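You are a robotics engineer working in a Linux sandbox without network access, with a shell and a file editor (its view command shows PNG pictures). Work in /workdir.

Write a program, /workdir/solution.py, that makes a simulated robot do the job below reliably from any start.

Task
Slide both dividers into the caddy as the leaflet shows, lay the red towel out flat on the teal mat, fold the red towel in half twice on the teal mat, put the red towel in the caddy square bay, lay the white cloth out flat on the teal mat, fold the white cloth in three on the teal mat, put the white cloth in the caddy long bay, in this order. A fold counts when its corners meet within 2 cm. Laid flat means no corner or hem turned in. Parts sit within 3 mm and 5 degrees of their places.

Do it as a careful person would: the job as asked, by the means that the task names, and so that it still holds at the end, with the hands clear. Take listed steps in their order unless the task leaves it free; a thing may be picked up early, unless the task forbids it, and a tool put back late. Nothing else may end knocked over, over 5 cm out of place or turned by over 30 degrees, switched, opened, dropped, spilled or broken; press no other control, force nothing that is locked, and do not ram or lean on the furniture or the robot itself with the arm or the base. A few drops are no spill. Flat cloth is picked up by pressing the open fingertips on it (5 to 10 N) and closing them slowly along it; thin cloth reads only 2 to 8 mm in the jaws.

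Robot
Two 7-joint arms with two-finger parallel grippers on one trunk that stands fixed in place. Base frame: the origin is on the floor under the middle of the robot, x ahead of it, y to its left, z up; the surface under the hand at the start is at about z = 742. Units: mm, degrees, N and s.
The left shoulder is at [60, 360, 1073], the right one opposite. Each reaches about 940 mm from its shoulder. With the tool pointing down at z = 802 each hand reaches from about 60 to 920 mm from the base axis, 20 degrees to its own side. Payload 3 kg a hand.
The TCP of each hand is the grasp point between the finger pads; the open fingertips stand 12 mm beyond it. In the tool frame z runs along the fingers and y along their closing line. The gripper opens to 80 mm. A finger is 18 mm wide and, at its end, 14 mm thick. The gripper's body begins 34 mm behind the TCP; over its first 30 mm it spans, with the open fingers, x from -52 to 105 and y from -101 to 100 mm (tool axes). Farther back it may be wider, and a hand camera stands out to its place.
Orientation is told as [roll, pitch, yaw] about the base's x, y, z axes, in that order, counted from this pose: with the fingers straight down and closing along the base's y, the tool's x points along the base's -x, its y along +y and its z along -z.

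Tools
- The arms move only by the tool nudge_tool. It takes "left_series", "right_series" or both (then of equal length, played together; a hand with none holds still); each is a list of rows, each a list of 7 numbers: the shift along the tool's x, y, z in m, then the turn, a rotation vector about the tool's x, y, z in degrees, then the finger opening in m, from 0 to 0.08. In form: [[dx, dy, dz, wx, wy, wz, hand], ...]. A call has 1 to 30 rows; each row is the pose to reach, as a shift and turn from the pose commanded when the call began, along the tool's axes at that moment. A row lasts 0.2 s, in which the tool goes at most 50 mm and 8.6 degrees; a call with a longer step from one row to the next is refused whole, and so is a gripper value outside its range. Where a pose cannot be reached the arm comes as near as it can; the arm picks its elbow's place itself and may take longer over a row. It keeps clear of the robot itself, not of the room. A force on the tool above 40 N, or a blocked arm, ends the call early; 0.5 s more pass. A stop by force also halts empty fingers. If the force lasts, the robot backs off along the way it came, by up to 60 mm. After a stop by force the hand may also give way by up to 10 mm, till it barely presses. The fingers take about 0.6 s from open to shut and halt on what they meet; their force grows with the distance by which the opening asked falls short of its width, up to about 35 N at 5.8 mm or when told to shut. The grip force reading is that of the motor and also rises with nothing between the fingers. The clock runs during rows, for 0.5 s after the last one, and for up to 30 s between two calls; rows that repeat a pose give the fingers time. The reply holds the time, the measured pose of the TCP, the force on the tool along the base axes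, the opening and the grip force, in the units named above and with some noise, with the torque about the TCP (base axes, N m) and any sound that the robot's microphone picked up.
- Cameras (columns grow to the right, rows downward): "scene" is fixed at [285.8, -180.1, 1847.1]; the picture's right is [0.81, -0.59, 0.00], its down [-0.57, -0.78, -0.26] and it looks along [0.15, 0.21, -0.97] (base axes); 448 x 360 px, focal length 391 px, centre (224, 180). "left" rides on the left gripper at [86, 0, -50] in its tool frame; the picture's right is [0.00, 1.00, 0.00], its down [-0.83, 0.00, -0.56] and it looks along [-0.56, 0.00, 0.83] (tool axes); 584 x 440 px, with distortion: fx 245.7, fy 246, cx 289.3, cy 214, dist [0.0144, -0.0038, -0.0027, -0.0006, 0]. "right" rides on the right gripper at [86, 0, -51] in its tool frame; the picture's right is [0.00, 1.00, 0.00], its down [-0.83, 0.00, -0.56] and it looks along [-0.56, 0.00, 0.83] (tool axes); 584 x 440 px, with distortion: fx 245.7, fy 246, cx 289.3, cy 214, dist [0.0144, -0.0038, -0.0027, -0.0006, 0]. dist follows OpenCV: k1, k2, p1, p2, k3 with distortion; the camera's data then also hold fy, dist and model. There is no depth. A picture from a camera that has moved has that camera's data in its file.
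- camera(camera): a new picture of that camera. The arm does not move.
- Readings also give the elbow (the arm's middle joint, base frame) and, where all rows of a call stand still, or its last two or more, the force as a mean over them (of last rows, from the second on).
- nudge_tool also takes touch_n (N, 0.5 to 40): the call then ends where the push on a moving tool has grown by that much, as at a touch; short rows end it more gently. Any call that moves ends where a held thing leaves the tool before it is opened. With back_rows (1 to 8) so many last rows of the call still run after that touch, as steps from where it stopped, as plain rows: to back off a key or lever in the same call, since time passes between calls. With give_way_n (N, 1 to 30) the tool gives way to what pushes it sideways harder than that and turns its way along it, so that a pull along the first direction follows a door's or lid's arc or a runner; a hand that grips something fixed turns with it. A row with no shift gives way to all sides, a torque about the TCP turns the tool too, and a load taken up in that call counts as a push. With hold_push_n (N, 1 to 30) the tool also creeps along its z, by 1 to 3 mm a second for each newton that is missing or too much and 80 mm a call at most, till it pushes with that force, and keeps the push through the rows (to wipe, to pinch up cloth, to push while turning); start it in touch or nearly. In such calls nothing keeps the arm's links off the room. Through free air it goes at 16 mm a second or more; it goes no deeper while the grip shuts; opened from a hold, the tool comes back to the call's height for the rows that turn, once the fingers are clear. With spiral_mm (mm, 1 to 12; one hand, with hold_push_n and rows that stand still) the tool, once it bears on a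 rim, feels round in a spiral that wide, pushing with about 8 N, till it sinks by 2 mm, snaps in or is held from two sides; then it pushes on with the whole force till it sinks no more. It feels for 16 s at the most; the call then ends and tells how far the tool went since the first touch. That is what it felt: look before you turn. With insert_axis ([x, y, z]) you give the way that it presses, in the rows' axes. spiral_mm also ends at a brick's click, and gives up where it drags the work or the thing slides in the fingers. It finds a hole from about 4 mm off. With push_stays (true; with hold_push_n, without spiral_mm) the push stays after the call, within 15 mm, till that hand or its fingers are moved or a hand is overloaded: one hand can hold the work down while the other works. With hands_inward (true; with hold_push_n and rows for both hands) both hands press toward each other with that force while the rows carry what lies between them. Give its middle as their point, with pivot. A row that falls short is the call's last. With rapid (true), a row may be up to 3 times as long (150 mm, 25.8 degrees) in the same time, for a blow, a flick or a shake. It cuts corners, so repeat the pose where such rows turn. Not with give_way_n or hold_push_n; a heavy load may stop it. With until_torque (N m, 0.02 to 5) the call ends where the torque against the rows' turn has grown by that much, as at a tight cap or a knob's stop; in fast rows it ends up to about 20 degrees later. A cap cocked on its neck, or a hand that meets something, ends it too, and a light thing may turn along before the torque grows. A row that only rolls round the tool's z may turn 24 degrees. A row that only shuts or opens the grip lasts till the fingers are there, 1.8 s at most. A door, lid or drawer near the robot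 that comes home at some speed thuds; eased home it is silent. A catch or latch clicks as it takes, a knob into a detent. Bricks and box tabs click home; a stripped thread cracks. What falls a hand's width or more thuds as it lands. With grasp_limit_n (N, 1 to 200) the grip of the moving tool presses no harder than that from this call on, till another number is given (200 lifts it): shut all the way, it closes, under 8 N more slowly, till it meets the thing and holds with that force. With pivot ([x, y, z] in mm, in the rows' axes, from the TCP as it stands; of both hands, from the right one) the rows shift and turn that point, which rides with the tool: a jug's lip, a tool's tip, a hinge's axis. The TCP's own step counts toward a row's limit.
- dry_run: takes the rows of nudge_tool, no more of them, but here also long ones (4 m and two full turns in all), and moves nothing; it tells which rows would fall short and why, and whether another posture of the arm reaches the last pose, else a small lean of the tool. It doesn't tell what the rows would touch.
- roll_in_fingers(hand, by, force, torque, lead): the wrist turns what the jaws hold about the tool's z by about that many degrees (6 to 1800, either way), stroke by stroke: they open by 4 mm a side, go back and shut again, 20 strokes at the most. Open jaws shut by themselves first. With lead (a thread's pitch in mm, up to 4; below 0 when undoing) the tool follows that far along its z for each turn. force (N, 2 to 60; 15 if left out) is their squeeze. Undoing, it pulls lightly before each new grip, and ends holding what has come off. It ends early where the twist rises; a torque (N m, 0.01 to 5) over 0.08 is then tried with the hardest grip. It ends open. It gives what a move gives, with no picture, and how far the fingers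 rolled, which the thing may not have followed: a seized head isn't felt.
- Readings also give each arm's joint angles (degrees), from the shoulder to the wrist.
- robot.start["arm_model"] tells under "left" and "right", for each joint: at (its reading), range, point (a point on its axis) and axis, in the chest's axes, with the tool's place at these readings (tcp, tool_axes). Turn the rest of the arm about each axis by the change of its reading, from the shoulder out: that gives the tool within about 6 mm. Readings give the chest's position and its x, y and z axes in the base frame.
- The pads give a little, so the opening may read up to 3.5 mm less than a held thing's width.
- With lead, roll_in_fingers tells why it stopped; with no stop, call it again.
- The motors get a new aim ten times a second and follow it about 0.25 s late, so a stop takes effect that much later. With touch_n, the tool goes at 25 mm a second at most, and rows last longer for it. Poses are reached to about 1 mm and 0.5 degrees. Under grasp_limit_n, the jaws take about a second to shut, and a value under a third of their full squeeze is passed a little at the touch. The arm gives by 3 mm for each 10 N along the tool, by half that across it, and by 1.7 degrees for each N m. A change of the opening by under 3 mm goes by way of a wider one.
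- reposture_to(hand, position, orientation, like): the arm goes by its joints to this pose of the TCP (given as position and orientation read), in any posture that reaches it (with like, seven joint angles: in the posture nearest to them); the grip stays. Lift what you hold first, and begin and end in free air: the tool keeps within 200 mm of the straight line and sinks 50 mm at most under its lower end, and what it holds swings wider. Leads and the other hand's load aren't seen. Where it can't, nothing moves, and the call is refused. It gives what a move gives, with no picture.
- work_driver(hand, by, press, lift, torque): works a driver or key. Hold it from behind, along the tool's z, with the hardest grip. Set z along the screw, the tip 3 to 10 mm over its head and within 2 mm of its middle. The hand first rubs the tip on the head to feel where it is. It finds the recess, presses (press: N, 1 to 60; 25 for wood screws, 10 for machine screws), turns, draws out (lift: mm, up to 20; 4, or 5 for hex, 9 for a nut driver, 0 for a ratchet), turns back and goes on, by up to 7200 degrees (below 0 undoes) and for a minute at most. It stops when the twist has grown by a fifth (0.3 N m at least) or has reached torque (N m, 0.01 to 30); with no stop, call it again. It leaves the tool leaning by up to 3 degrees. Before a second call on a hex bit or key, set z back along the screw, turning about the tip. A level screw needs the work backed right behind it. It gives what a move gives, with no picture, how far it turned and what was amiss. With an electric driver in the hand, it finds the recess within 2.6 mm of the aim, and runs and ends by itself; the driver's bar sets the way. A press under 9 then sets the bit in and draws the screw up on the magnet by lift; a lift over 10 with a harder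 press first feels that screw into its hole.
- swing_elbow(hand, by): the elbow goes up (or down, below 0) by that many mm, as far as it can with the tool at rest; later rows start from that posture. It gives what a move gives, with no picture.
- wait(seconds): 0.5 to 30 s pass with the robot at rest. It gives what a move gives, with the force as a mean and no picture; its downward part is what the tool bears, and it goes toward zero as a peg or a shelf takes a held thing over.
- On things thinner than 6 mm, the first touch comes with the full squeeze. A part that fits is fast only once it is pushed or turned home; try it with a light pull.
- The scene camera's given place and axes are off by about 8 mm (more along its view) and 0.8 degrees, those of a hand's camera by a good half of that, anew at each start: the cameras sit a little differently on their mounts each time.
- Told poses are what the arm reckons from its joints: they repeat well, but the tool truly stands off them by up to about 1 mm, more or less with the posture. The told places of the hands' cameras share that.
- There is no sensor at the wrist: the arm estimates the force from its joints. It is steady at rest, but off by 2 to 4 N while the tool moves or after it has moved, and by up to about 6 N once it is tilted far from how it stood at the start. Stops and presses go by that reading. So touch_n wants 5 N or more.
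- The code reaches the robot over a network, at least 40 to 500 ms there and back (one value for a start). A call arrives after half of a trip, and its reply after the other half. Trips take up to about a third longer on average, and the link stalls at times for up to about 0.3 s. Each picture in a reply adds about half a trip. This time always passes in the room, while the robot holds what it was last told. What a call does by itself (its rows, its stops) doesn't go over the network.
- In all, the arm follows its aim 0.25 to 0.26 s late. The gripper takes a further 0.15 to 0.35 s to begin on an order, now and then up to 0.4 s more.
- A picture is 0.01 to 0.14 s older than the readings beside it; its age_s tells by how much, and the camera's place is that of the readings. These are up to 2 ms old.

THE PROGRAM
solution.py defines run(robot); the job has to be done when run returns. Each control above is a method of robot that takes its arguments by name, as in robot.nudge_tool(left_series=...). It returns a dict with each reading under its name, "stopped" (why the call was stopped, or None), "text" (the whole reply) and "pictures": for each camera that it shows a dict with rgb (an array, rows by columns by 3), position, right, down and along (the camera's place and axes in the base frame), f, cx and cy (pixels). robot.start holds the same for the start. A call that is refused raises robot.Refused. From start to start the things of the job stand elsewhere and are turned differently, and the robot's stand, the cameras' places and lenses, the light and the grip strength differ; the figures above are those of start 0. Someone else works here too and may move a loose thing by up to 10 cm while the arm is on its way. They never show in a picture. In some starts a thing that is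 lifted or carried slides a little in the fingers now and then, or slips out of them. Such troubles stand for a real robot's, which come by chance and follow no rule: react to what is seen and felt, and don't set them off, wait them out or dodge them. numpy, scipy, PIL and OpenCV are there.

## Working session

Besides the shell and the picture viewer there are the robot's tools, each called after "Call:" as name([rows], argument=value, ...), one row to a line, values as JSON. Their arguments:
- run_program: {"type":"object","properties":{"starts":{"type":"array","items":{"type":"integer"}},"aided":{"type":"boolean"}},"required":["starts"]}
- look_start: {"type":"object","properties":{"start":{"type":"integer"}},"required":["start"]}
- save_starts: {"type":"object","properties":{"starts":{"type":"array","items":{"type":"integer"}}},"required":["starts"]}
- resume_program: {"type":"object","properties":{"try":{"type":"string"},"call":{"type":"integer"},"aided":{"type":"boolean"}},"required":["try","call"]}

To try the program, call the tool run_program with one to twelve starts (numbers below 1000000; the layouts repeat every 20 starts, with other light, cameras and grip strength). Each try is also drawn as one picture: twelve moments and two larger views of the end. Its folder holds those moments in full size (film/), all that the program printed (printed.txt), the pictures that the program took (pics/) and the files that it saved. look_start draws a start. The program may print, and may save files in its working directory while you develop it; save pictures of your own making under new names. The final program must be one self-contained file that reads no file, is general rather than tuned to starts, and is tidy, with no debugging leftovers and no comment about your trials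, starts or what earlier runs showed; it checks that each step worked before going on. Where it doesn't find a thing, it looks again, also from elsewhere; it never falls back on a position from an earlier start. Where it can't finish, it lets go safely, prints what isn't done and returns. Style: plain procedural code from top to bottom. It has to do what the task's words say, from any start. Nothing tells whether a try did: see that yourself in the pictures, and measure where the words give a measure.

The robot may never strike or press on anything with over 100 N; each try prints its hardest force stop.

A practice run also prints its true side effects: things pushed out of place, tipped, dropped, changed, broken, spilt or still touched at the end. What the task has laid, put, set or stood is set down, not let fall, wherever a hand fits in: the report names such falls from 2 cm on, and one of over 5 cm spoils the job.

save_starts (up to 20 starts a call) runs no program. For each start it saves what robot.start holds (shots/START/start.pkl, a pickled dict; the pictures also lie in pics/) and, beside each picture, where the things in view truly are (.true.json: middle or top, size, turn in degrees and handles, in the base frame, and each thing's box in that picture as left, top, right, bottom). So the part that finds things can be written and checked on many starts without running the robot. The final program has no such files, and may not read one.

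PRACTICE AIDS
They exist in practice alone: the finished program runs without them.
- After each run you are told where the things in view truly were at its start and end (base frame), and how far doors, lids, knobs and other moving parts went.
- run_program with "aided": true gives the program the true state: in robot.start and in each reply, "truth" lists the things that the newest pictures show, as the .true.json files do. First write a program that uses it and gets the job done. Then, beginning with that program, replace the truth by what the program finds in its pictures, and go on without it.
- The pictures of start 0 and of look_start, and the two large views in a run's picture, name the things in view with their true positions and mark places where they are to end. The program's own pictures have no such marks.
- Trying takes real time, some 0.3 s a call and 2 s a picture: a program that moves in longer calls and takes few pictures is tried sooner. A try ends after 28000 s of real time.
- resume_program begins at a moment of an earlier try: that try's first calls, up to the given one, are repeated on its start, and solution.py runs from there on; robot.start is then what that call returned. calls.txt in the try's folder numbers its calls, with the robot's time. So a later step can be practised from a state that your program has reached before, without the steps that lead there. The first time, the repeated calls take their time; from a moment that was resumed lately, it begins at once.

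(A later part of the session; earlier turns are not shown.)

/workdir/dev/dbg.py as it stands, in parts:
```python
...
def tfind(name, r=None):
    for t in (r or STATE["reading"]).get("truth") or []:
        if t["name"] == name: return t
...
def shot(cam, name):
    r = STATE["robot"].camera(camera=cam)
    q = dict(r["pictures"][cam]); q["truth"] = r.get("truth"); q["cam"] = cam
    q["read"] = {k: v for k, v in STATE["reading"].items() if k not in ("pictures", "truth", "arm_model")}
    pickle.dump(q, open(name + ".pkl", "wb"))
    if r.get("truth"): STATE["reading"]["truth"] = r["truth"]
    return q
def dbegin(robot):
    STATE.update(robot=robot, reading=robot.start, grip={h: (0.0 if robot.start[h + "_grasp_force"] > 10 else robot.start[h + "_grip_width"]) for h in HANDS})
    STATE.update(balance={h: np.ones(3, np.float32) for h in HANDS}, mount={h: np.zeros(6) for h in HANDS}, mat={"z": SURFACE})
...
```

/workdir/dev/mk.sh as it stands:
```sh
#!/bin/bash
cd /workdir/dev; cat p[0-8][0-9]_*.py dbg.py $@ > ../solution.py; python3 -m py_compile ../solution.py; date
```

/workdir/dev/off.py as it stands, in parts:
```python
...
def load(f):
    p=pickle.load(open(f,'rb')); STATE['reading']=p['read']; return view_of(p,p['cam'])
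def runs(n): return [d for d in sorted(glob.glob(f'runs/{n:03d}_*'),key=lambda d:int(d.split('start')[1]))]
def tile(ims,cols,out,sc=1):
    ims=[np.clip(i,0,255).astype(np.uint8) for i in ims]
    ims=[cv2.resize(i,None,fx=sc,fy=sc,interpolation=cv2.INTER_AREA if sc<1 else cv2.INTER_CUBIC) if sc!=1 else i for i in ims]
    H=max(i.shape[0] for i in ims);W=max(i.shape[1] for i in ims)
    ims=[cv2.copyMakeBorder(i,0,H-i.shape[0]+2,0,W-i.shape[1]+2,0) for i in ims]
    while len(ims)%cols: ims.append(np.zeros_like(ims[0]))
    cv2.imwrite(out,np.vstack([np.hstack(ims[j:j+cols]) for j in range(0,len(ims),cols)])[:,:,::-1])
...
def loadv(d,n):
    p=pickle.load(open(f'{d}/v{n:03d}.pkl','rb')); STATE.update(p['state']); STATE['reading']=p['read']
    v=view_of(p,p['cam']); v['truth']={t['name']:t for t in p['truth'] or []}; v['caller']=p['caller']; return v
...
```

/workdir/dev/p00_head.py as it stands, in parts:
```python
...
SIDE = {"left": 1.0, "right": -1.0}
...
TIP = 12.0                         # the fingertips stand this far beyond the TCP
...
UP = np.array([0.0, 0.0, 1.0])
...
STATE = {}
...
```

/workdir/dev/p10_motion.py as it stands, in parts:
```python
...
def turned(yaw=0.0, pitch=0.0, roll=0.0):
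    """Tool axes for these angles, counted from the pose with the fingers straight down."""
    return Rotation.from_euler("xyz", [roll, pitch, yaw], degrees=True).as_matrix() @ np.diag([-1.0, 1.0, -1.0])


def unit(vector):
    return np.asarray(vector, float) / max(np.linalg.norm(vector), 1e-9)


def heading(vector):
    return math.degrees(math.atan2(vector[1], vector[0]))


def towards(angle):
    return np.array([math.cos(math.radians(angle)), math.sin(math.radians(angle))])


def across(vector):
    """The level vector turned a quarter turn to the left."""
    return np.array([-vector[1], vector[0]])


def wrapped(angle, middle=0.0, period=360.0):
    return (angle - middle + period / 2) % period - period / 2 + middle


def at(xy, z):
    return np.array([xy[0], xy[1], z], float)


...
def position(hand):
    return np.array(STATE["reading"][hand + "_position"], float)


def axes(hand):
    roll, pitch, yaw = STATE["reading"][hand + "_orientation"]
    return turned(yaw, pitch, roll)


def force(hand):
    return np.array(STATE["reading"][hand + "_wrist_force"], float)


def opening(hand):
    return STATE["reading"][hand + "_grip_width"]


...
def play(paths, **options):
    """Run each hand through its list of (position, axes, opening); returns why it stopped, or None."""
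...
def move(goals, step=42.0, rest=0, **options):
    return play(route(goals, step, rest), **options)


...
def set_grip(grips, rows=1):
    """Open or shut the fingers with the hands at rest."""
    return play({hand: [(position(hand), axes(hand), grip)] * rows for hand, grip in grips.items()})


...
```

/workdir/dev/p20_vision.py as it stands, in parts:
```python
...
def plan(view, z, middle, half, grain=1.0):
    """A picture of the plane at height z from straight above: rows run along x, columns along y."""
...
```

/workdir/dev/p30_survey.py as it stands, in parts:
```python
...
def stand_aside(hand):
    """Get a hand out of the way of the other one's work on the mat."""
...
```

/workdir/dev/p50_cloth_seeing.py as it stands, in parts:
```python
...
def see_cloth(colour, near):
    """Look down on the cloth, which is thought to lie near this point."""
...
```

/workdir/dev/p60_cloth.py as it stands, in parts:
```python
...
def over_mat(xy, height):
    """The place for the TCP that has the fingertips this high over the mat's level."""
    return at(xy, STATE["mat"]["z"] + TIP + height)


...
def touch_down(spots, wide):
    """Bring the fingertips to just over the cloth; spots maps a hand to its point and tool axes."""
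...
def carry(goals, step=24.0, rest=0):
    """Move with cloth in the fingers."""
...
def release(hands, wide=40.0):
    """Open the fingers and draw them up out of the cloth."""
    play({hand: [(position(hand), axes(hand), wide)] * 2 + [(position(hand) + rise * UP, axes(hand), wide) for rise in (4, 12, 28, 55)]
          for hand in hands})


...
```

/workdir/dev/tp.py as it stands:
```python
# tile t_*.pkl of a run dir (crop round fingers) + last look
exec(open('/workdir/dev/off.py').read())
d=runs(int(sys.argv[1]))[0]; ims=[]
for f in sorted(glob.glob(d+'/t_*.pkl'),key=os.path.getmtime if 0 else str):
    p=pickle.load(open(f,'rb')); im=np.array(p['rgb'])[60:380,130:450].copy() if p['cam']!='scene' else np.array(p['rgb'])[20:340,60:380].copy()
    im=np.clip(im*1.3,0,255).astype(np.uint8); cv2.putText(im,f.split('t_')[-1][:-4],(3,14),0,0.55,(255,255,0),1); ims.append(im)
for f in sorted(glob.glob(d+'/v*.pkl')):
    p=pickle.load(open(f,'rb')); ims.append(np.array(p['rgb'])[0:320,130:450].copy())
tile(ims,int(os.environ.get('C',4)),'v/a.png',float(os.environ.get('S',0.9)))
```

View /workdir/v/a.png

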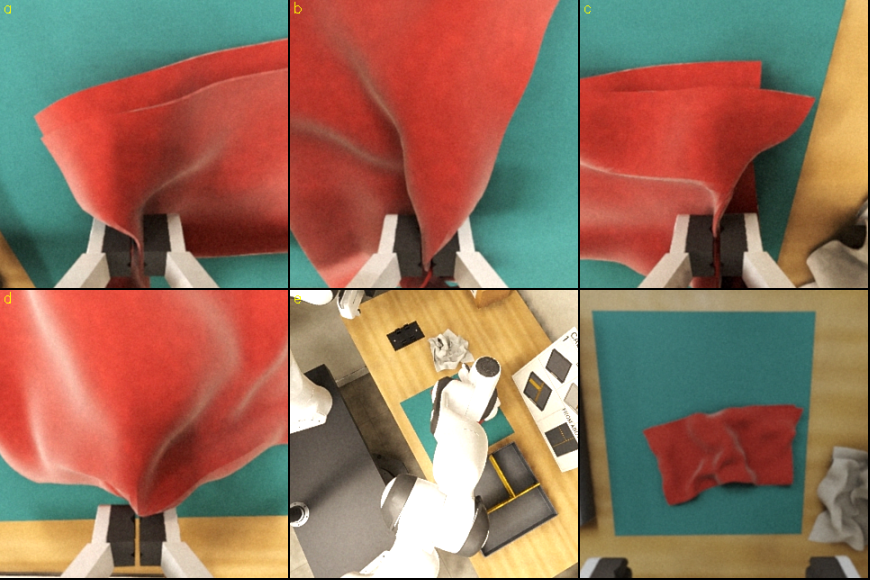

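```bash
cd /workdir/dev
cat > e17lib.py <<'E'
def leaning(yaw, way, angle):
    return Rotation.from_rotvec(angle * at(across(way), 0), degrees=True).as_matrix() @ turned(yaw)
def edge_pinch(grips, bite=26, lead=12, push=10, roll=1.5, rows=10):
    """grips: hand -> (hem point, inward, yaw[, bite])"""
    B={h:(g[3] if len(g)>3 else bite) for h,g in grips.items()}; wide=max(B.values())+lead
    poses={h:leaning(g[2],g[1],-roll) for h,g in grips.items()}
    pad={h:g[0]+B[h]*g[1] for h,g in grips.items()}
    touch_down({h:(pad[h]-wide/2*g[1],poses[h]) for h,g in grips.items()},wide)
    why=play({h:[(at(pad[h]-w/2*g[1],position(h)[2]),poses[h],w) for w in [wide]*5+[*np.linspace(wide,0,rows+1),0.0,0.0]] for h,g in grips.items()},hold_push_n=push)
    a={h:(opening(h),round(position(h)[2],1)) for h in grips}
    set_grip({h:0.0 for h in grips})
    move({h:(position(h)+10*UP,None,0.0) for h in grips},step=4.0,rest=1)
    print("edge_pinch",B,a,{h:opening(h) for h in grips},(why or '')[:80])
    return pad
def fold_over(grips, span, bite=26, tilt=20, **kw):
    pad=edge_pinch(grips,bite,**kw)
    def wp(h,s,height,t):
        g=grips[h]; b=g[3] if len(g)>3 else bite; pose=leaning(g[2],g[1],t)
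        return (at(pad[h]+g[1]*(span-2*b)*s,STATE["mat"]["z"]+height)-TIP*pose[:,2],pose)
    r=span/2-bite
    carry({h:[wp(h,s,hh,t*tilt) for s,hh,t in ((0.12,0.33*r,0.2),(0.35,0.62*r,0.6),(0.55,0.65*r,0.9),(0.8,0.38*r+4,1),(0.97,18,1),(1,12,1))] for h in grips},step=16.0,rest=1)
    h=list(grips)[0]; shot(h,"t_%d_a"%STATE["reading"]["time"])
    play({h:[(position(h),axes(h),24.0)]*2+[(position(h)-d*axes(h)[:,2],axes(h),24.0) for d in (4,12,28,55)] for h in grips})
def edges_of(cloth):
    t=wrapped(cloth["angle"],0,90); a,l=towards(t),across(towards(t)); b=cloth["border"]
    C={k:b[np.argmax(b@(i*a+j*l))] for k,(i,j) in dict(FL=(1,1),FR=(1,-1),NL=(-1,1),NR=(-1,-1)).items()}
    print({k:v.round().tolist() for k,v in C.items()}); return C
def hem_point(cloth,p,inward):
    b=cloth["border"]; near=b[np.abs((b-p)@across(inward))<9]; return p+inward*np.min((near-p)@inward)
def truth(name):
    t=tfind(name)
    if t: print("   truth",t["own_corners"],t["lies_open"],t["top_z"])
def load_state(f):
    STATE.update({k:v for k,v in f.items()})
E
python3 - <<'E'
import pickle
p=pickle.load(open('/workdir/runs/016_start4/v012.pkl','rb'))['state']
print(p)
open('/workdir/dev/st16_4.py','w').write("def st():\n    array=np.array; float32=np.float32\n    STATE.update(mount=%r,balance=%r,mat=%r,caddy=%r)\n"%(p['mount'],p['balance'],p['mat'],p['caddy']))
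E
cat > e17.py <<'E'
def run(robot):
    dbegin(robot); st()
    c=see_cloth("red",np.array([530.,52.])); C=edges_of(c); truth("red towel")
    g={}
    for h,f,n in (("left","FL","NL"),("right","FR","NR")):
        inw=unit(C[n]-C[f]); p=hem_point(c,C[f]-SIDE[h]*22*unit(C["FL"]-C["FR"]),inw)
        g[h]=(p,inw,heading(-inw)-90*SIDE[h],26 if h=="left" else 20)
    fold_over(g,np.linalg.norm(C["FL"]+C["FR"]-C["NL"]-C["NR"])/2)
    c=see_cloth("red",np.array([470.,52.])); C=edges_of(c); truth("red towel")
    inw=unit(C["FL"]+C["NL"]-C["FR"]-C["NR"]); p=hem_point(c,(C["FR"]+C["NR"])/2,inw)
    stand_aside("left")
    fold_over({"right":(p,inw,heading(inw)-90)},np.linalg.norm(C["FL"]+C["NL"]-C["FR"]-C["NR"])/2,bite=28)
    c=see_cloth("red",np.array([470.,120.])); C=edges_of(c); truth("red towel")
E
./mk.sh e16lib.py e17lib.py st16_4.py e17.py
```

```text
{'grip': {'left': np.float64(80.0), 'right': np.float64(0.0)}, 'balance': {'left': array([0.9820588, 1.       , 0.9886634], dtype=float32), 'right': array([1., 1., 1.], dtype=float32)}, 'mount': {'left': array([ 1.05291478,  0.17753642, -0.2786699 ,  0.03891991,  0.63695637,
       -0.15756168]), 'right': array([0., 0., 0., 0., 0., 0.])}, 'mat': {'middle': array([525.93581138,  40.03567441]), 'angle': np.float64(0.45174925954705086), 'length': np.float64(340.6235543436449), 'width': np.float64(320.4806512619062), 'z': np.float64(742.5455961404442)}, 'caddy': {'middle': array([ 510., -295.]), 'angle': 0.0}}
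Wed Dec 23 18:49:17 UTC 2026
```

Call:
resume_program(try="016_start4", call=158, aided=true)

```text
start 4: the program ran to its end; ended at 456 s after 31 calls; force stops 3, the hardest at 40 N; side effects: none; picture: runs/019_start4/film.png
truly, at the start (base frame, mm): long divider middle [510.0, 476.0, 769.0], turned -90.0 degrees; short divider middle [510.0, 417.0, 769.0], turned -90.0 degrees; red towel middle [449.0, 310.0, 756.0], its own corners [[382.0, 377.0, 753.0], [386.0, 243.0, 742.0], [508.0, 230.0, 749.0], [533.0, 359.0, 741.0]], 31% lying open; teal mat top [525.0, 40.0, 742.0], turned -90.0 degrees; caddy square bay top [458.0, -232.0, 744.0], turned -90.0 degrees; white cloth middle [624.0, 300.0, 755.0], its own corners [[575.0, 381.0, 741.0], [577.0, 242.0, 741.0], [705.0, 212.0, 741.0], [681.0, 391.0, 741.0]], 36% lying open; caddy long bay top [510.0, -382.0, 744.0], turned -90.0 degrees; caddy middle [510.0, -295.0, 760.0], turned -90.0 degrees
truly, at the end (base frame, mm): long divider middle [510.0, -315.0, 769.0], turned -90.0 degrees; short divider middle [555.0, -233.0, 769.0], turned 180.0 degrees; red towel middle [469.0, 101.0, 751.0], its own corners [[411.0, 193.0, 749.0], [381.0, 69.0, 743.0], [434.0, 161.0, 747.0], [426.0, 187.0, 745.0]], 34% lying open; teal mat top [525.0, 40.0, 742.0], turned -90.0 degrees; caddy square bay top [458.0, -232.0, 744.0], turned -90.0 degrees; white cloth middle [624.0, 300.0, 755.0], its own corners [[575.0, 381.0, 741.0], [577.0, 242.0, 741.0], [705.0, 212.0, 741.0], [681.0, 391.0, 741.0]], 36% lying open; caddy long bay top [510.0, -382.0, 744.0], turned -90.0 degrees; caddy middle [510.0, -295.0, 760.0], turned -90.0 degrees
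{'FL': [657.0, 170.0], 'FR': [647.0, -79.0], 'NL': [413.0, 191.0], 'NR': [393.0, -64.0]}
   truth [[412.0, 193.0, 749.0], [389.0, -65.0, 743.0], [647.0, -81.0, 743.0], [659.0, 172.0, 743.0]] 0.99 758.0
edge_pinch {'left': 26, 'right': 20} {'left': (7.0, np.float64(757.7)), 'right': (7.5, np.float64(757.0))} {'left': 2.5, 'right': 2.5} 
{'FL': [540.0, 179.0], 'FR': [521.0, -82.0], 'NL': [412.0, 191.0], 'NR': [393.0, -63.0]}
   truth [[411.0, 193.0, 748.0], [390.0, -65.0, 743.0], [411.0, -68.0, 750.0], [427.0, 185.0, 745.0]] 0.53 761.0
edge_pinch {'right': 28} {'right': (7.2, np.float64(757.5))} {'right': 1.8} 
{'FL': [541.0, 178.0], 'FR': [534.0, 43.0], 'NL': [412.0, 191.0], 'NR': [400.0, 13.0]}
   truth [[411.0, 193.0, 749.0], [381.0, 69.0, 743.0], [434.0, 161.0, 747.0], [426.0, 187.0, 745.0]] 0.34 786.0
```

```bash
cd /workdir; C=3 python3 dev/tp.py 19
```

```text
(no output)
```

View /workdir/v/a.png

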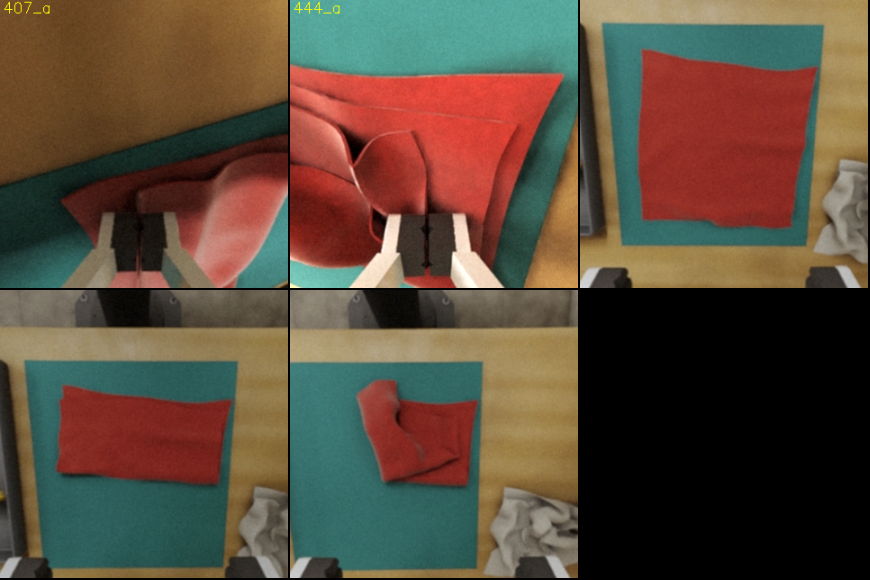

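```bash
cd /workdir/dev
cat > e18.py <<'E'
def zt(xy):
    h="right"; pose=turned(90); touch_down({h:(np.array(xy,float),pose)},30.0); out=[]
    for n in (5,10,20):
        play({h:[(at(xy,position(h)[2]),pose,30.0)]*8},hold_push_n=n); out.append((position(h)[2],force(h)[2]))
    print("z",xy,np.round(out,1).tolist(),STATE["reading"]["right_orientation"]); move({h:(position(h)+40*UP,)})
def staged(tag,p,inw,yaw,bite,lead,roll,push=10):
    h="right"; p=np.array(p,float); inw=np.array(inw,float); wide=bite+lead; pose=leaning(yaw,inw,-roll); pad=p+bite*inw
    touch_down({h:(pad-wide/2*inw,pose)},wide); out=[]
    for k,(w0,w1,n) in enumerate(((wide,bite-6,5),(bite-6,bite/2-3,4),(bite/2-3,0,4))):
        why=play({h:[(at(pad-w/2*inw,position(h)[2]),pose,w) for w in [w0]*(5 if k==0 else 1)+[*np.linspace(w0,w1,n+1),w1,w1]]},hold_push_n=push,push_stays=True)
        out.append((opening(h),position(h)[2],force(h)[2])); 
        if k<2: shot(h,"t_%s%d"%(tag,k))
    move({h:(position(h)+25*UP,None,0.0)},step=4.0,rest=1); shot(h,"t_%s2"%tag)
    print(tag,bite,lead,roll,np.round(out,1).tolist(),opening(h))
    move({h:(over_mat(pad-10*inw,5),)},step=8.0); release([h])
def run(robot):
    dbegin(robot); st(); stand_aside("left")
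    zt((430,60)); zt((540,60))
    staged("a",(474,130),(1,0),90,28,14,0)
    staged("b",(474,0),(1,0),90,45,14,1.5)
    staged("c",(474,65),(1,0),90,45,14,0)
E
./mk.sh e16lib.py e17lib.py st16_4.py e18.py
cat > tp2.py <<'E'
exec(open('/workdir/dev/off.py').read())
d=runs(int(sys.argv[1]))[0]; ims=[]
for f in sorted(glob.glob(d+'/t_*.pkl')):
    p=pickle.load(open(f,'rb')); im=cv2.resize(np.array(p['rgb'])[220:360,180:400].copy(),None,fx=1.7,fy=1.7,interpolation=cv2.INTER_CUBIC)
    im=np.clip(im*1.3,0,255).astype(np.uint8); cv2.putText(im,f.split('t_')[-1][:-4],(3,14),0,0.55,(255,255,0),1); ims.append(im)
tile(ims,int(os.environ.get('C',3)),'v/a.png')
E
```

```text
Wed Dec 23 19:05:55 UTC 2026
```

Call:
resume_program(try="016_start4", call=172)

```text
start 4: the program ran to its end; ended at 529 s after 56 calls; force stops 0; side effects: none; picture: runs/020_start4/film.png
truly, at the start (base frame, mm): long divider middle [510.0, 476.0, 769.0], turned -90.0 degrees; short divider middle [510.0, 417.0, 769.0], turned -90.0 degrees; red towel middle [449.0, 310.0, 756.0], its own corners [[382.0, 377.0, 753.0], [386.0, 243.0, 742.0], [508.0, 230.0, 749.0], [533.0, 359.0, 741.0]], 31% lying open; teal mat top [525.0, 40.0, 742.0], turned -90.0 degrees; caddy square bay top [458.0, -232.0, 744.0], turned -90.0 degrees; white cloth middle [624.0, 300.0, 755.0], its own corners [[575.0, 381.0, 741.0], [577.0, 242.0, 741.0], [705.0, 212.0, 741.0], [681.0, 391.0, 741.0]], 36% lying open; caddy long bay top [510.0, -382.0, 744.0], turned -90.0 degrees; caddy middle [510.0, -295.0, 760.0], turned -90.0 degrees
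truly, at the end (base frame, mm): long divider middle [510.0, -315.0, 769.0], turned -90.0 degrees; short divider middle [555.0, -233.0, 769.0], turned 180.0 degrees; red towel middle [534.0, 60.0, 748.0], its own corners [[465.0, 173.0, 756.0], [482.0, -31.0, 743.0], [475.0, -54.0, 743.0], [475.0, 171.0, 743.0]], 48% lying open; teal mat top [525.0, 40.0, 742.0], turned -90.0 degrees; caddy square bay top [458.0, -232.0, 744.0], turned -90.0 degrees; white cloth middle [624.0, 300.0, 755.0], its own corners [[575.0, 381.0, 741.0], [577.0, 242.0, 741.0], [705.0, 212.0, 741.0], [681.0, 391.0, 741.0]], 36% lying open; caddy long bay top [510.0, -382.0, 744.0], turned -90.0 degrees; caddy middle [510.0, -295.0, 760.0], turned -90.0 degrees; leaflet middle [881.0, -134.0, 873.0], turned -95.0 degrees
z (430, 60) [[754.5, 3.2], [754.5, 10.9], [754.6, 20.8]] [0.0, 0.0, 90.3]
z (540, 60) [[756.9, 4.7], [756.5, 10.0], [756.4, 20.0]] [-0.1, -0.1, 90.1]
a 28 14 0 [[21.5, 756.7, 8.4], [12.5, 757.2, 11.2], [2.8, 758.9, 9.8]] 2.8
b 45 14 1.5 [[37.8, 755.7, 8.0], [22.0, 756.2, 10.1], [6.0, 756.4, 8.9]] 3.5
c 45 14 0 [[38.2, 756.2, 9.2], [18.0, 756.5, 11.4], [5.2, 756.6, 10.0]] 2.5
```

```bash
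cd /workdir; python3 dev/tp2.py 20
```

```text
(no output)
```

View /workdir/v/a.png

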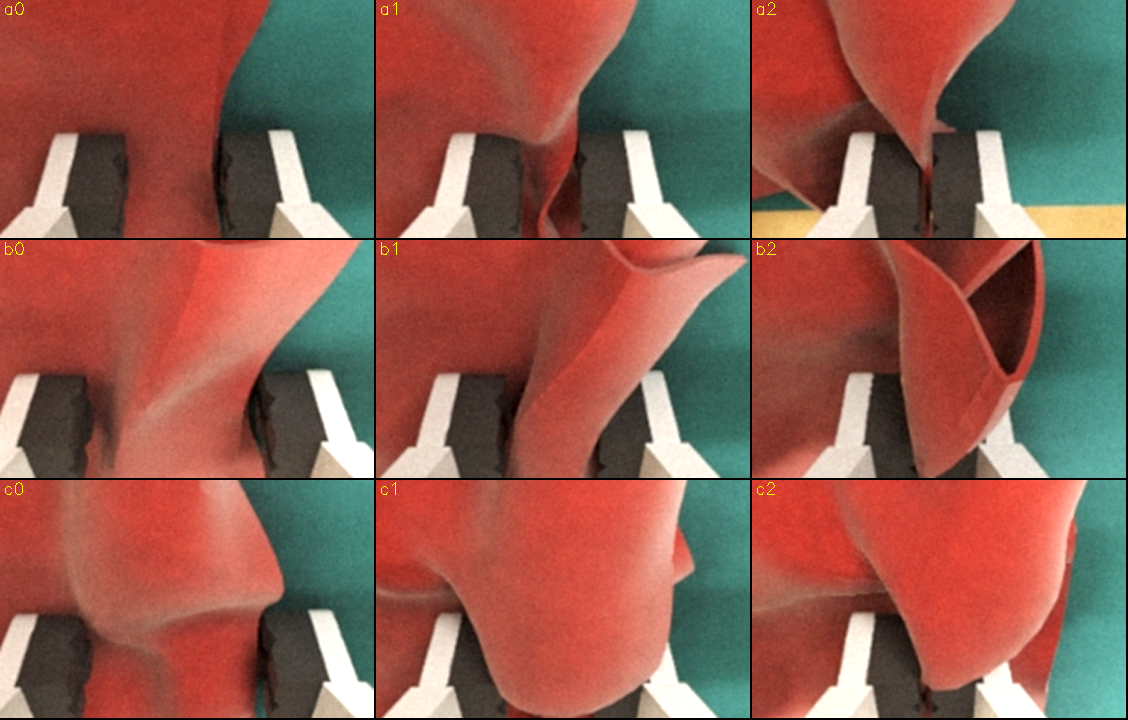

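```bash
cd /workdir
S=140 C=9 python3 dev/sheet.py 16 5 8 11 4 7; python3 - <<'E'
exec(open('/workdir/dev/off.py').read())
v=loadv('runs/016_start5',5)
c=plan(v,742,np.array([620,300.]),200,0.6)
im=np.clip(c['rgb']*1.2,0,255).astype(np.uint8)
for t in v['truth'].values():
    if 'own_corners' in t:
        for p in t['own_corners']: cv2.circle(im,tuple(int(x) for x in ((np.array(p[:2])-c['origin'])/0.6)[::-1]),4,(0,255,0))
cv2.imwrite('v/b.png',im[:,:,::-1])
import json
for s in range(20):
    for t in json.load(open(f'shots/{s}/pics/000_scene.true.json')):
        if t['name']=='leaflet': print(s,t['centre'],t['yaw'],end='; ')
E
```

```text
Traceback (most recent call last):
  File "<stdin>", line 12, in <module>
TypeError: string indices must be integers, not 'str'
```

View /workdir/v/a.png

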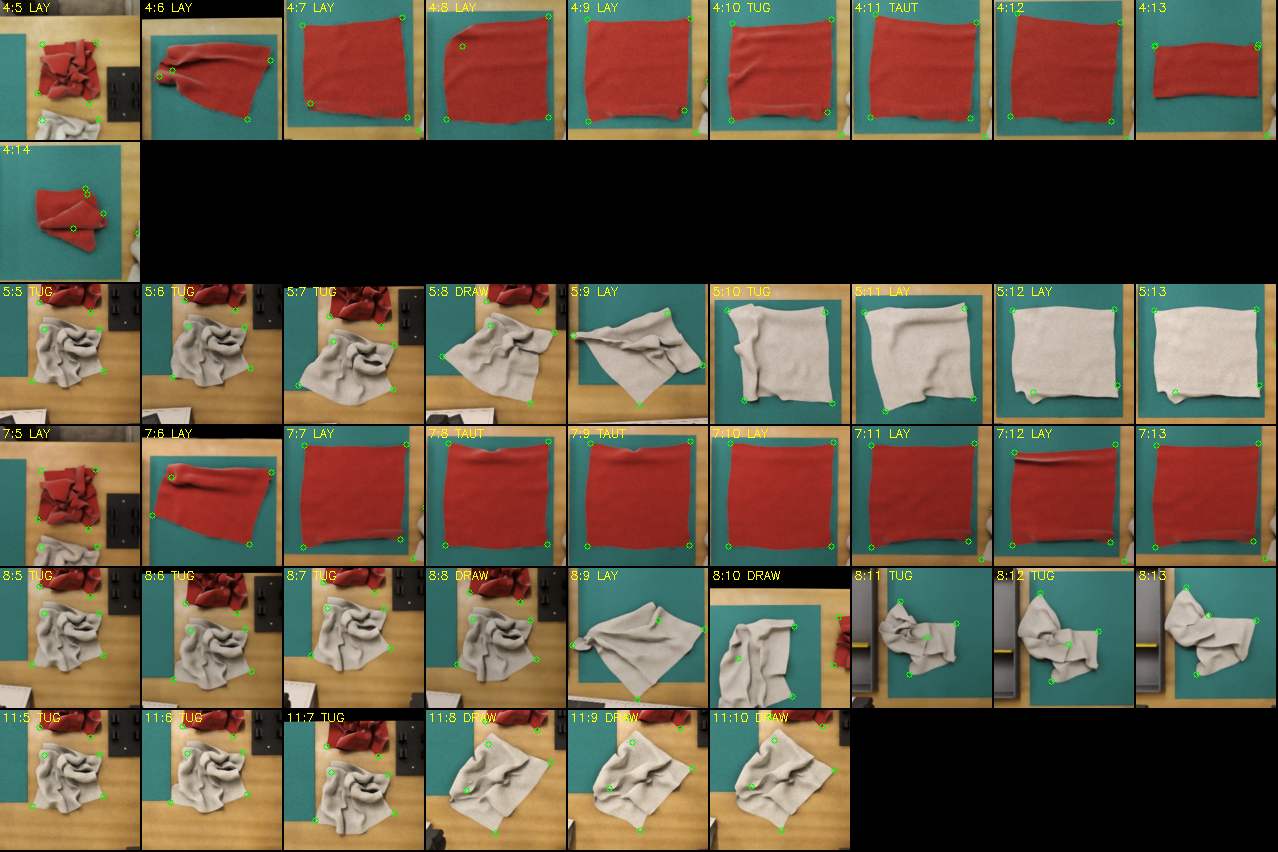

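View /workdir/v/b.png

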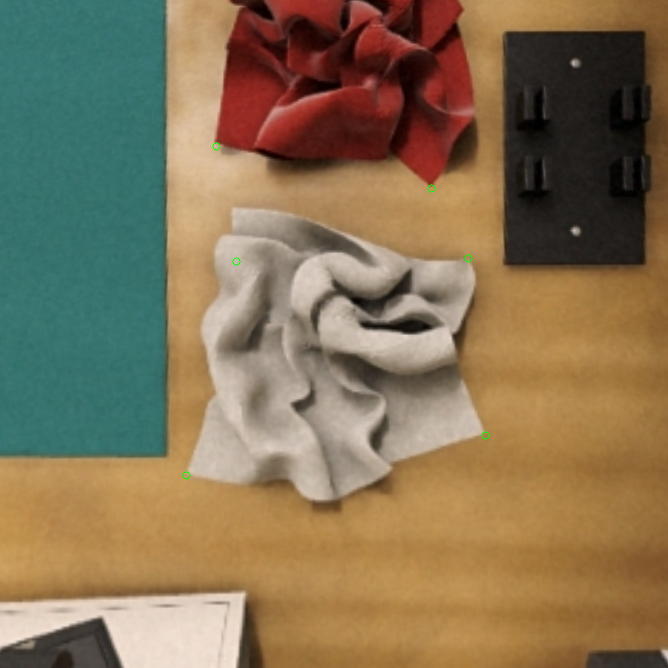

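```bash
cd /workdir; python3 - <<'E'
import pickle,glob,numpy as np,json
S={}
for f in glob.glob('runs/01[2-6]_*/v0*.pkl'):
    p=pickle.load(open(f,'rb'))
    for t in p.get('truth') or []:
        if 'own_corners' in t and t['lies_open']>0.8:
            c=np.array(t['own_corners']); S.setdefault(t['name'],[]).extend(np.linalg.norm(c-np.roll(c,1,0),axis=1))
for k,v in S.items(): print(k,len(v),np.percentile(v,[50,75,90,97,100]).round(1))
for s in range(20):
    j=json.load(open(f'shots/{s}/pics/000_scene.true.json'))
    L=j if isinstance(j,list) else [x for v in j.values() if isinstance(v,list) for x in v if isinstance(x,dict)]
    print(s,[(t['name'],t.get('centre'),t.get('yaw')) for t in L if t['name']=='leaflet' or not any(w in t['name'] for w in ('divider','red','white','teal','caddy'))])
E
cat dev/p40_dividers.py
```

```text
red towel 120 [247.1 255.7 258.  259.1 261.1]
white cloth 52 [228.5 252.  255.  258.3 260.3]
0 [('leaflet', [883.0, -29.0, 873.0], -98.0)]
1 [('leaflet', [869.0, -161.0, 873.0], -82.0), ('stock carton', [915.0, 500.0, 795.0], -94.0)]
2 []
3 [('leaflet', [865.0, 2.0, 873.0], -102.0), ('stock carton', [915.0, 500.0, 795.0], -94.0)]
4 []
5 [('leaflet', [880.0, 42.0, 873.0], -87.0)]
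6 [('leaflet', [825.0, 55.0, 873.0], -90.0)]
7 [('leaflet', [831.0, -100.0, 873.0], -90.0)]
8 []
9 [('leaflet', [867.0, -61.0, 873.0], -94.0)]
10 [('stock carton', [915.0, 500.0, 795.0], -94.0)]
11 []
12 [('leaflet', [869.0, -6.0, 873.0], -98.0)]
13 [('leaflet', [813.0, -125.0, 873.0], -96.0)]
14 [('leaflet', [870.0, -83.0, 873.0], -95.0)]
15 [('leaflet', [851.0, -3.0, 873.0], -96.0)]
16 []
17 [('stock carton', [915.0, 500.0, 795.0], -94.0)]
18 [('leaflet', [813.0, -88.0, 873.0], -98.0)]
19 [('leaflet', [913.0, -25.0, 873.0], -90.0)]


# ---------------------------------------------------------------- the dividers
# A plate is a dict of its middle, its length and its frame: along it, through it, and up its height.

def standing_plate(kind, xy, angle, top):
    return {"middle": at(xy, top - DIVIDER_HEIGHT / 2), "length": DIVIDER_LENGTH[kind],
            "frame": Rotation.from_euler("z", angle, degrees=True).as_matrix()}


def plate_point(plate, along=0.0, through=0.0, up=0.0):
    return plate["middle"] + plate["frame"] @ [along, through, up]


def shifted(plate, change):
    """The plate shifted along and turned about its own axes."""
    return dict(plate, middle=plate_point(plate, *change[:3]),
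                frame=plate["frame"] @ Rotation.from_rotvec(change[3:], degrees=True).as_matrix())


def seated_plate(kind):
    """Where the leaflet has this divider."""
    caddy = STATE["caddy"]
    top = rim_level() - CADDY_HEIGHT + CADDY_WALL + DIVIDER_HEIGHT
    if kind == "long":
        return standing_plate(kind, in_caddy(caddy, 0, LONG_SLOT), caddy["angle"], top)
    left = (LONG_SLOT + DIVIDER_THICKNESS / 2 + CADDY_SIZE / 2 - CADDY_WALL) / 2
    return standing_plate(kind, in_caddy(caddy, SHORT_SLOT, left), caddy["angle"] - 90, top)


def fit_plate(view, plate, free, reaches=(9, 3, 2), lowest=-math.inf):
    """Fit the plate to its yellow outline above the lowest level, changing only the free ones of its six freedoms.

    Returns the plate and how many points of the outline agree with it.
    """
    half = np.array([plate["length"], DIVIDER_THICKNESS, DIVIDER_HEIGHT]) / 2
    signal = light(view, (0, 0.2, -1))
    near_yellow = ndimage.binary_dilation(colour_mask(view["rgb"], "yellow"), iterations=2).astype(np.float32)
    for reach in reaches:
        eye = (view["place"] - plate["middle"]) @ plate["frame"]
        edges = []
        for (a, b, run), sign_a, sign_b in itertools.product(((0, 1, 2), (1, 2, 0), (2, 0, 1)), (-1, 1), (-1, 1)):
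            if (sign_a * eye[a] > half[a]) == (sign_b * eye[b] > half[b]):
                continue
            ends = np.zeros((2, 3))
            ends[:, a], ends[:, b], ends[:, run] = sign_a * half[a], sign_b * half[b], (-half[run], half[run])
            start, end = (plate_point(plate, *point) for point in ends)
            if min(start[2], end[2]) < lowest:
                ends[:, 2] = np.maximum(ends[:, 2], lowest - plate["middle"][2])
                start, end = (plate_point(plate, *point) for point in ends)
                if run != 2:
                    continue
            if run != 1:
                pixels = edge_pixels(view, signal, start, end, unit(plate["middle"] - (start + end) / 2), reach, 1.0)
                if len(pixels):
                    edges.append((ends, pixels[sample(near_yellow, pixels[None])[0] > 0.5]))

        def moved(values):
            change = np.zeros(6)
            change[list(free)] = values
            return shifted(plate, change)

        def errors(values):
            trial = moved(values)
            return np.concatenate([values / 30] + [misses(view, pixels, plate_point(trial, *ends[0]), plate_point(trial, *ends[1]))
                                                   for ends, pixels in edges])

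        best = least_squares(errors, np.zeros(len(free)), loss="cauchy", f_scale=max(0.6, reach / 6)).x
        agreeing = int(np.sum(np.abs(errors(best)[len(free):]) < 1.0))
        plate = moved(best)
    return plate, agreeing


def spot_divider(view, kind):
    """The rough place of the divider's upper edge, taking it to be standing, and the breadth it shows."""
    top = seated_plate(kind)["middle"][2] + DIVIDER_HEIGHT / 2
    for part in blobs(ndimage.binary_closing(colour_mask(view["rgb"], "yellow") & (view["free"] > 0)), 120):
        points = on_plane(view, np.argwhere(part)[:, ::-1], top * UP)[:, :2]
        middle, angle, length, width = box_round(points)
        if 0.8 < length / DIVIDER_LENGTH[kind] < 1.1 and width < 80:
            sideways = across(towards(angle))
            middle = middle + sideways * np.sign((middle - view["place"][:2]) @ sideways) * max(width / 2 - 2, 0)
            return standing_plate(kind, middle, angle, top), width
    return None


def find_divider(kind):
    """Find the divider; the long one's frame is turned so that its ribs lie as they must in the caddy."""
    plate, _ = search(lambda view: spot_divider(view, kind), kind + " divider")
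    hand = nearer_hand(plate["middle"])
    park(other(hand))
    sideways = plate["frame"][:2, 1] * np.sign((np.array([400.0, 200.0 * SIDE[hand]]) - plate["middle"][:2]) @ plate["frame"][:2, 1])
    for aside, height in ((150, 380), (-150, 400)):
        view = look_down(hand, plate["middle"][:2] + aside * sideways, height)
        plate, width = spot_divider(view, kind) or (plate, None)
        if width is None:
            continue
        if width > 40:
            raise Trouble("the divider lies flat")
        plate, agreeing = fit_plate(view, plate, (0, 1, 5), (6, 3, 2))
        log("found", plate["middle"], heading(plate["frame"][:, 0]), width, agreeing)  #D
        if agreeing < 45:
            continue
        if kind == "long":
            view = look_down(hand, plate["middle"][:2], 300)
            blueness = tints(view["rgb"])[1]
            ways = [shifted(plate, [0, 0, 0, 0, 0, turn]) for turn in (0, 180)]
            ribs = [sample(blueness, pixels_of(view, [[plate_point(way, SHORT_SLOT + along, through, 6)
                                                       for along in (-5, -4, 4, 5) for through in (5, 6, 7)]])).mean()
                    for way in ways]
            log("ribs", np.array(ribs) * 10)  #D
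            plate = ways[int(np.argmin(ribs))]
        return plate
    raise Trouble(f"the {kind} divider was not made out")


def in_hand(hand, plate):
    return dict(plate, middle=(plate["middle"] - position(hand)) @ axes(hand), frame=axes(hand).T @ plate["frame"])


def out_of_hand(hand, held):
    return dict(held, middle=position(hand) + axes(hand) @ held["middle"], frame=axes(hand) @ held["frame"])


def hand_for(held, plate, raised=0.0):
    """The waypoint that puts the held plate in the given one's place, or so much above it."""
    pose = plate["frame"] @ held["frame"].T
    return plate["middle"] + raised * UP - pose @ held["middle"], pose


def check_holding(hand, what):
    if not holding(hand):
        raise Trouble(f"the {what} is not in the fingers")


def take_divider(hand, plate, goal):
    """Grip the standing plate by its upper edge, at a spot that the hand can also bring to the goal, and lift it."""
    options = []
    for along, turn in itertools.product(np.arange(-plate["length"] / 2 + 42, plate["length"] / 2 - 41, 7.0), (0, 180)):
        if plate["length"] > 200 and abs(along - SHORT_SLOT) < 24:
            continue
        yaws = [wrapped(heading(each["frame"][:, 0]) + turn, -70 * SIDE[hand]) for each in (plate, goal)]
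        stretch = max(stretch_to(hand, plate_point(each, along)) for each in (plate, goal))
        options.append((abs(along) + 10 * max(stretch - REACH + 8, 0) + sum(abs(yaw + 40 * SIDE[hand]) for yaw in yaws),
                        along, yaws[0]))
    _, along, yaw = min(options)
    spot = plate_point(plate, along, 0, DIVIDER_HEIGHT / 2 - 11)
    go({hand: (spot + 70 * UP, turned(yaw), 24.0)})
    if move({hand: (spot,)}, step=14.0, rest=1):
        raise Trouble("the fingers met something over the divider")
    set_grip({hand: 0.0}, 2)
    check_holding(hand, "divider")
    held = in_hand(hand, plate)
    held["middle"][1] = 0.0
    held["frame"] = np.round(held["frame"])
    go({hand: (spot + 70 * UP,)}, step=15.0)
    return held


def look_along(hand, held):
    """Measure the caddy with the holding hand's camera, first setting that by the plate, which runs midway between the fingers."""
    view = look(hand)
    half = np.array([[0.0, DIVIDER_THICKNESS / 2, 0.0], [0.0, -DIVIDER_THICKNESS / 2, 0.0]]) @ axes(hand).T
    plate = out_of_hand(hand, held)
    middle = (position(hand) - plate["middle"]) @ plate["frame"][:, 0]
    run = np.sign(axes(hand)[:, 0] @ plate["frame"][:, 0])
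    start, end = (plate_point(plate, middle + run * reach, 0, DIVIDER_HEIGHT / 2) for reach in (30, 70))
    flanks = [edge_pixels(view, light(view, (0, 0.2, -1)), start + side, end + side, -unit(side), 12, 1.0) for side in half]
    if min(len(flank) for flank in flanks) >= 15:
        offset = np.mean([np.median((on_plane(view, flank, start, plate["frame"][:, 2]) - start) @ axes(hand)[:, 1]) for flank in flanks])
        log("through", offset * 10, [len(flank) for flank in flanks])  #D
        if abs(offset) < 3:
            STATE["mount"][hand] = STATE["mount"][hand] + offset * np.array([-1.15, 0, 0, 0, 0.22, 0])
            view = mounted(view, STATE["mount"][hand])
    caddy = fit_caddy(view, STATE["caddy"])
    log("along", caddy and (caddy["middle"].round(2).tolist(), round(caddy["angle"], 2)))  #D
    if caddy is None:
        raise Trouble("the caddy is not where it was")
    STATE["caddy"] = caddy


def look_from_side(hand, held):
    """Measure with the other hand's camera, against the caddy, how far along, how high and how level the plate is held."""
    plate = out_of_hand(hand, held)
    sideways = plate["frame"][:, 1] * -SIDE[hand] * np.sign(plate["frame"][1, 1])
    go({other(hand): (*camera_pose(plate["middle"] + 320 * sideways + 200 * UP, heading(-sideways), -24.0), 80.0)}, rest=1)
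    view = look(other(hand))
    yellow = ndimage.binary_opening(colour_mask(view["rgb"], "yellow"))
    points = (on_plane(view, np.argwhere(yellow)[:, ::-1], plate["middle"], sideways) - plate["middle"]) @ plate["frame"]
    points = points[(np.abs(points[:, 0]) < plate["length"] / 2 + 30) & (np.abs(points[:, 2]) < 48 + 0.2 * np.abs(points[:, 0]))]
    if len(points) < 400:
        raise Trouble("the divider was not seen in the fingers")
    middle, angle, _, _ = box_round(points[:, [0, 2]])
    plate, agreeing = fit_plate(view, shifted(plate, [middle[0], 0, middle[1], 0, -angle, 0]), (0, 1, 2, 4), (7, 3, 2))
    caddy = fit_caddy(view, STATE["caddy"])
    if agreeing < 45 or caddy is None:
        raise Trouble("the divider was not made out over the caddy")
    along = towards(caddy["angle"])
    error = (caddy["middle"] - STATE["caddy"]["middle"]) @ along
    new = in_hand(hand, dict(plate, middle=plate["middle"] - at(error * along, 0)))
    new["middle"][1] = 0.0
    log("side", agreeing, "caddy err", error, "d", new["middle"] - held["middle"], Rotation.from_matrix(new["frame"] @ held["frame"].T).as_rotvec(degrees=True), "now", out_of_hand(hand, new)["middle"])  #D
    return new


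def plate_width(view):
    """How broad the held plate shows to its own hand's camera, which changes at once if it shifts in the fingers."""
    return colour_mask(view["rgb"], "yellow")[60:160, 200:380].sum() / 100


def aim_divider(hand, kind, held):
    """Bring the held divider over the caddy, measure both, and bring it over its slots."""
    clear = CADDY_HEIGHT + 38
    caddy = STATE["caddy"]
    left = LONG_SLOT if kind == "long" else 62.0
    lengthwise = standing_plate(kind, in_caddy(caddy, 0, left), caddy["angle"], rim_level() + 14)
    if abs(wrapped(heading(hand_for(held, lengthwise)[1][:, 0]), 180) - 180) > 100 and kind == "short":
        lengthwise = shifted(lengthwise, [0, 0, 0, 0, 0, 180])
    hover, pose = hand_for(held, lengthwise, clear)
    go({hand: [(at(position(hand), hover[2]),), (hover, pose)]}, step=30.0, rest=1)
    check_holding(hand, "divider")
    look_along(hand, held)
    held = look_from_side(hand, held)
    tshow(kind + " divider")  #D
    if kind == "short":
        park(other(hand))
    hover, pose = hand_for(held, seated_plate(kind), clear)
    go({hand: (hover, pose)}, step=30.0, rest=1)
    check_holding(hand, "divider")
    if kind == "short":
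        look_along(hand, held)
    return held


def slide_in(hand, kind, held):
    """Lower the held divider into its slots, aiming afresh whenever it catches."""
    depth = CADDY_HEIGHT - CADDY_WALL
    for along, through, turn in ((0, 0, 0), (0, 0, 0), (0.7, 0, 0.2), (-0.7, 0, -0.2), (0, 0.8, 0), (0, -0.8, 0),
                                 (0.7, 0.6, -0.2), (-0.7, -0.6, 0.2)):
        try:
            held = aim_divider(hand, kind, held)
        except Trouble as trouble:
            print(f"{kind} divider: {trouble}")
            log("TROUBLE aim", trouble); show()  #D
            check_holding(hand, "divider")
            find_caddy()
            continue
        goal = shifted(seated_plate(kind), [along, through, 0, 0, 0, turn])
        if kind == "short":
            go({hand: [hand_for(held, shifted(goal, [-2.5, 0, 0, 0, 0, 0]), raised) for raised in (depth + 24, depth + 8)]},
               step=15.0)
        else:
            go({hand: hand_for(held, goal, depth + 14)}, step=15.0)
        settle(hand, *hand_for(held, goal, depth + 4))
        show("settled", [hand]); log("want", hand_for(held, goal, depth + 4)[0])  #D
        before = plate_width(look(hand))
        tshow(kind + " divider")  #D
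        why = move({hand: hand_for(held, goal, depth - 12)}, step=3.0, touch_n=9)
        after = plate_width(look(hand))
        show("entered", [hand]); log("width", before, after); tshow(kind + " divider")  #D
        if why or abs(after - before) > 0.07 * before:
            continue
        move({hand: hand_for(held, goal, -4.0)}, step=5.0, touch_n=9)
        show("bottom", [hand]); tshow(kind + " divider")  #D
        if out_of_hand(hand, held)["middle"][2] - goal["middle"][2] < 6:
            return
    raise Trouble(f"the {kind} divider does not go into its slots")


def is_seated(hand, kind):
    """Whether the divider's upper edge runs where it should, seen slantwise."""
    goal = seated_plate(kind)
    sideways = goal["frame"][:2, 1] * np.sign((SHOULDER[hand] - goal["middle"][:2]) @ goal["frame"][:2, 1])
    spot = at(goal["middle"][:2] + 190 * sideways, goal["middle"][2] + 260)
    go({hand: [(at(position(hand), max(position(hand)[2], spot[2] - 150)),), (*camera_pose(spot, heading(-sideways), 5.0), 80.0)]}, rest=1)
    view = look(hand)
    plate, agreeing = fit_plate(view, goal, (0, 2, 4), (6, 3, 2), rim_level() + 2)
    rises = [plate_point(plate, end)[2] - goal["middle"][2] for end in (-goal["length"] / 2, goal["length"] / 2)]
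    log("seated?", agreeing, np.array(rises), (plate["middle"] - goal["middle"]) @ goal["frame"])  #D
    return agreeing >= 25 and max(np.abs(rises)) < 2.5


def fit_divider(kind):
    for _ in range(4):
        try:
            plate = find_divider(kind)
            hand = nearer_hand(plate["middle"])
            held = take_divider(hand, plate, seated_plate(kind))
            slide_in(hand, kind, held)
            set_grip({hand: 20.0})
            go({hand: (position(hand) + 60 * UP,)})
            park(other(hand))
            if is_seated(hand, kind):
                return
        except Trouble as trouble:
            print(f"{kind} divider: {trouble}")
            log("TROUBLE", trouble); show(); shot("scene", f"trouble{int(STATE['reading']['time'])}"); tshow(kind + " divider"); tshow("caddy")  #D
            let_go()
    raise Trouble(f"the {kind} divider is not in its place")
```

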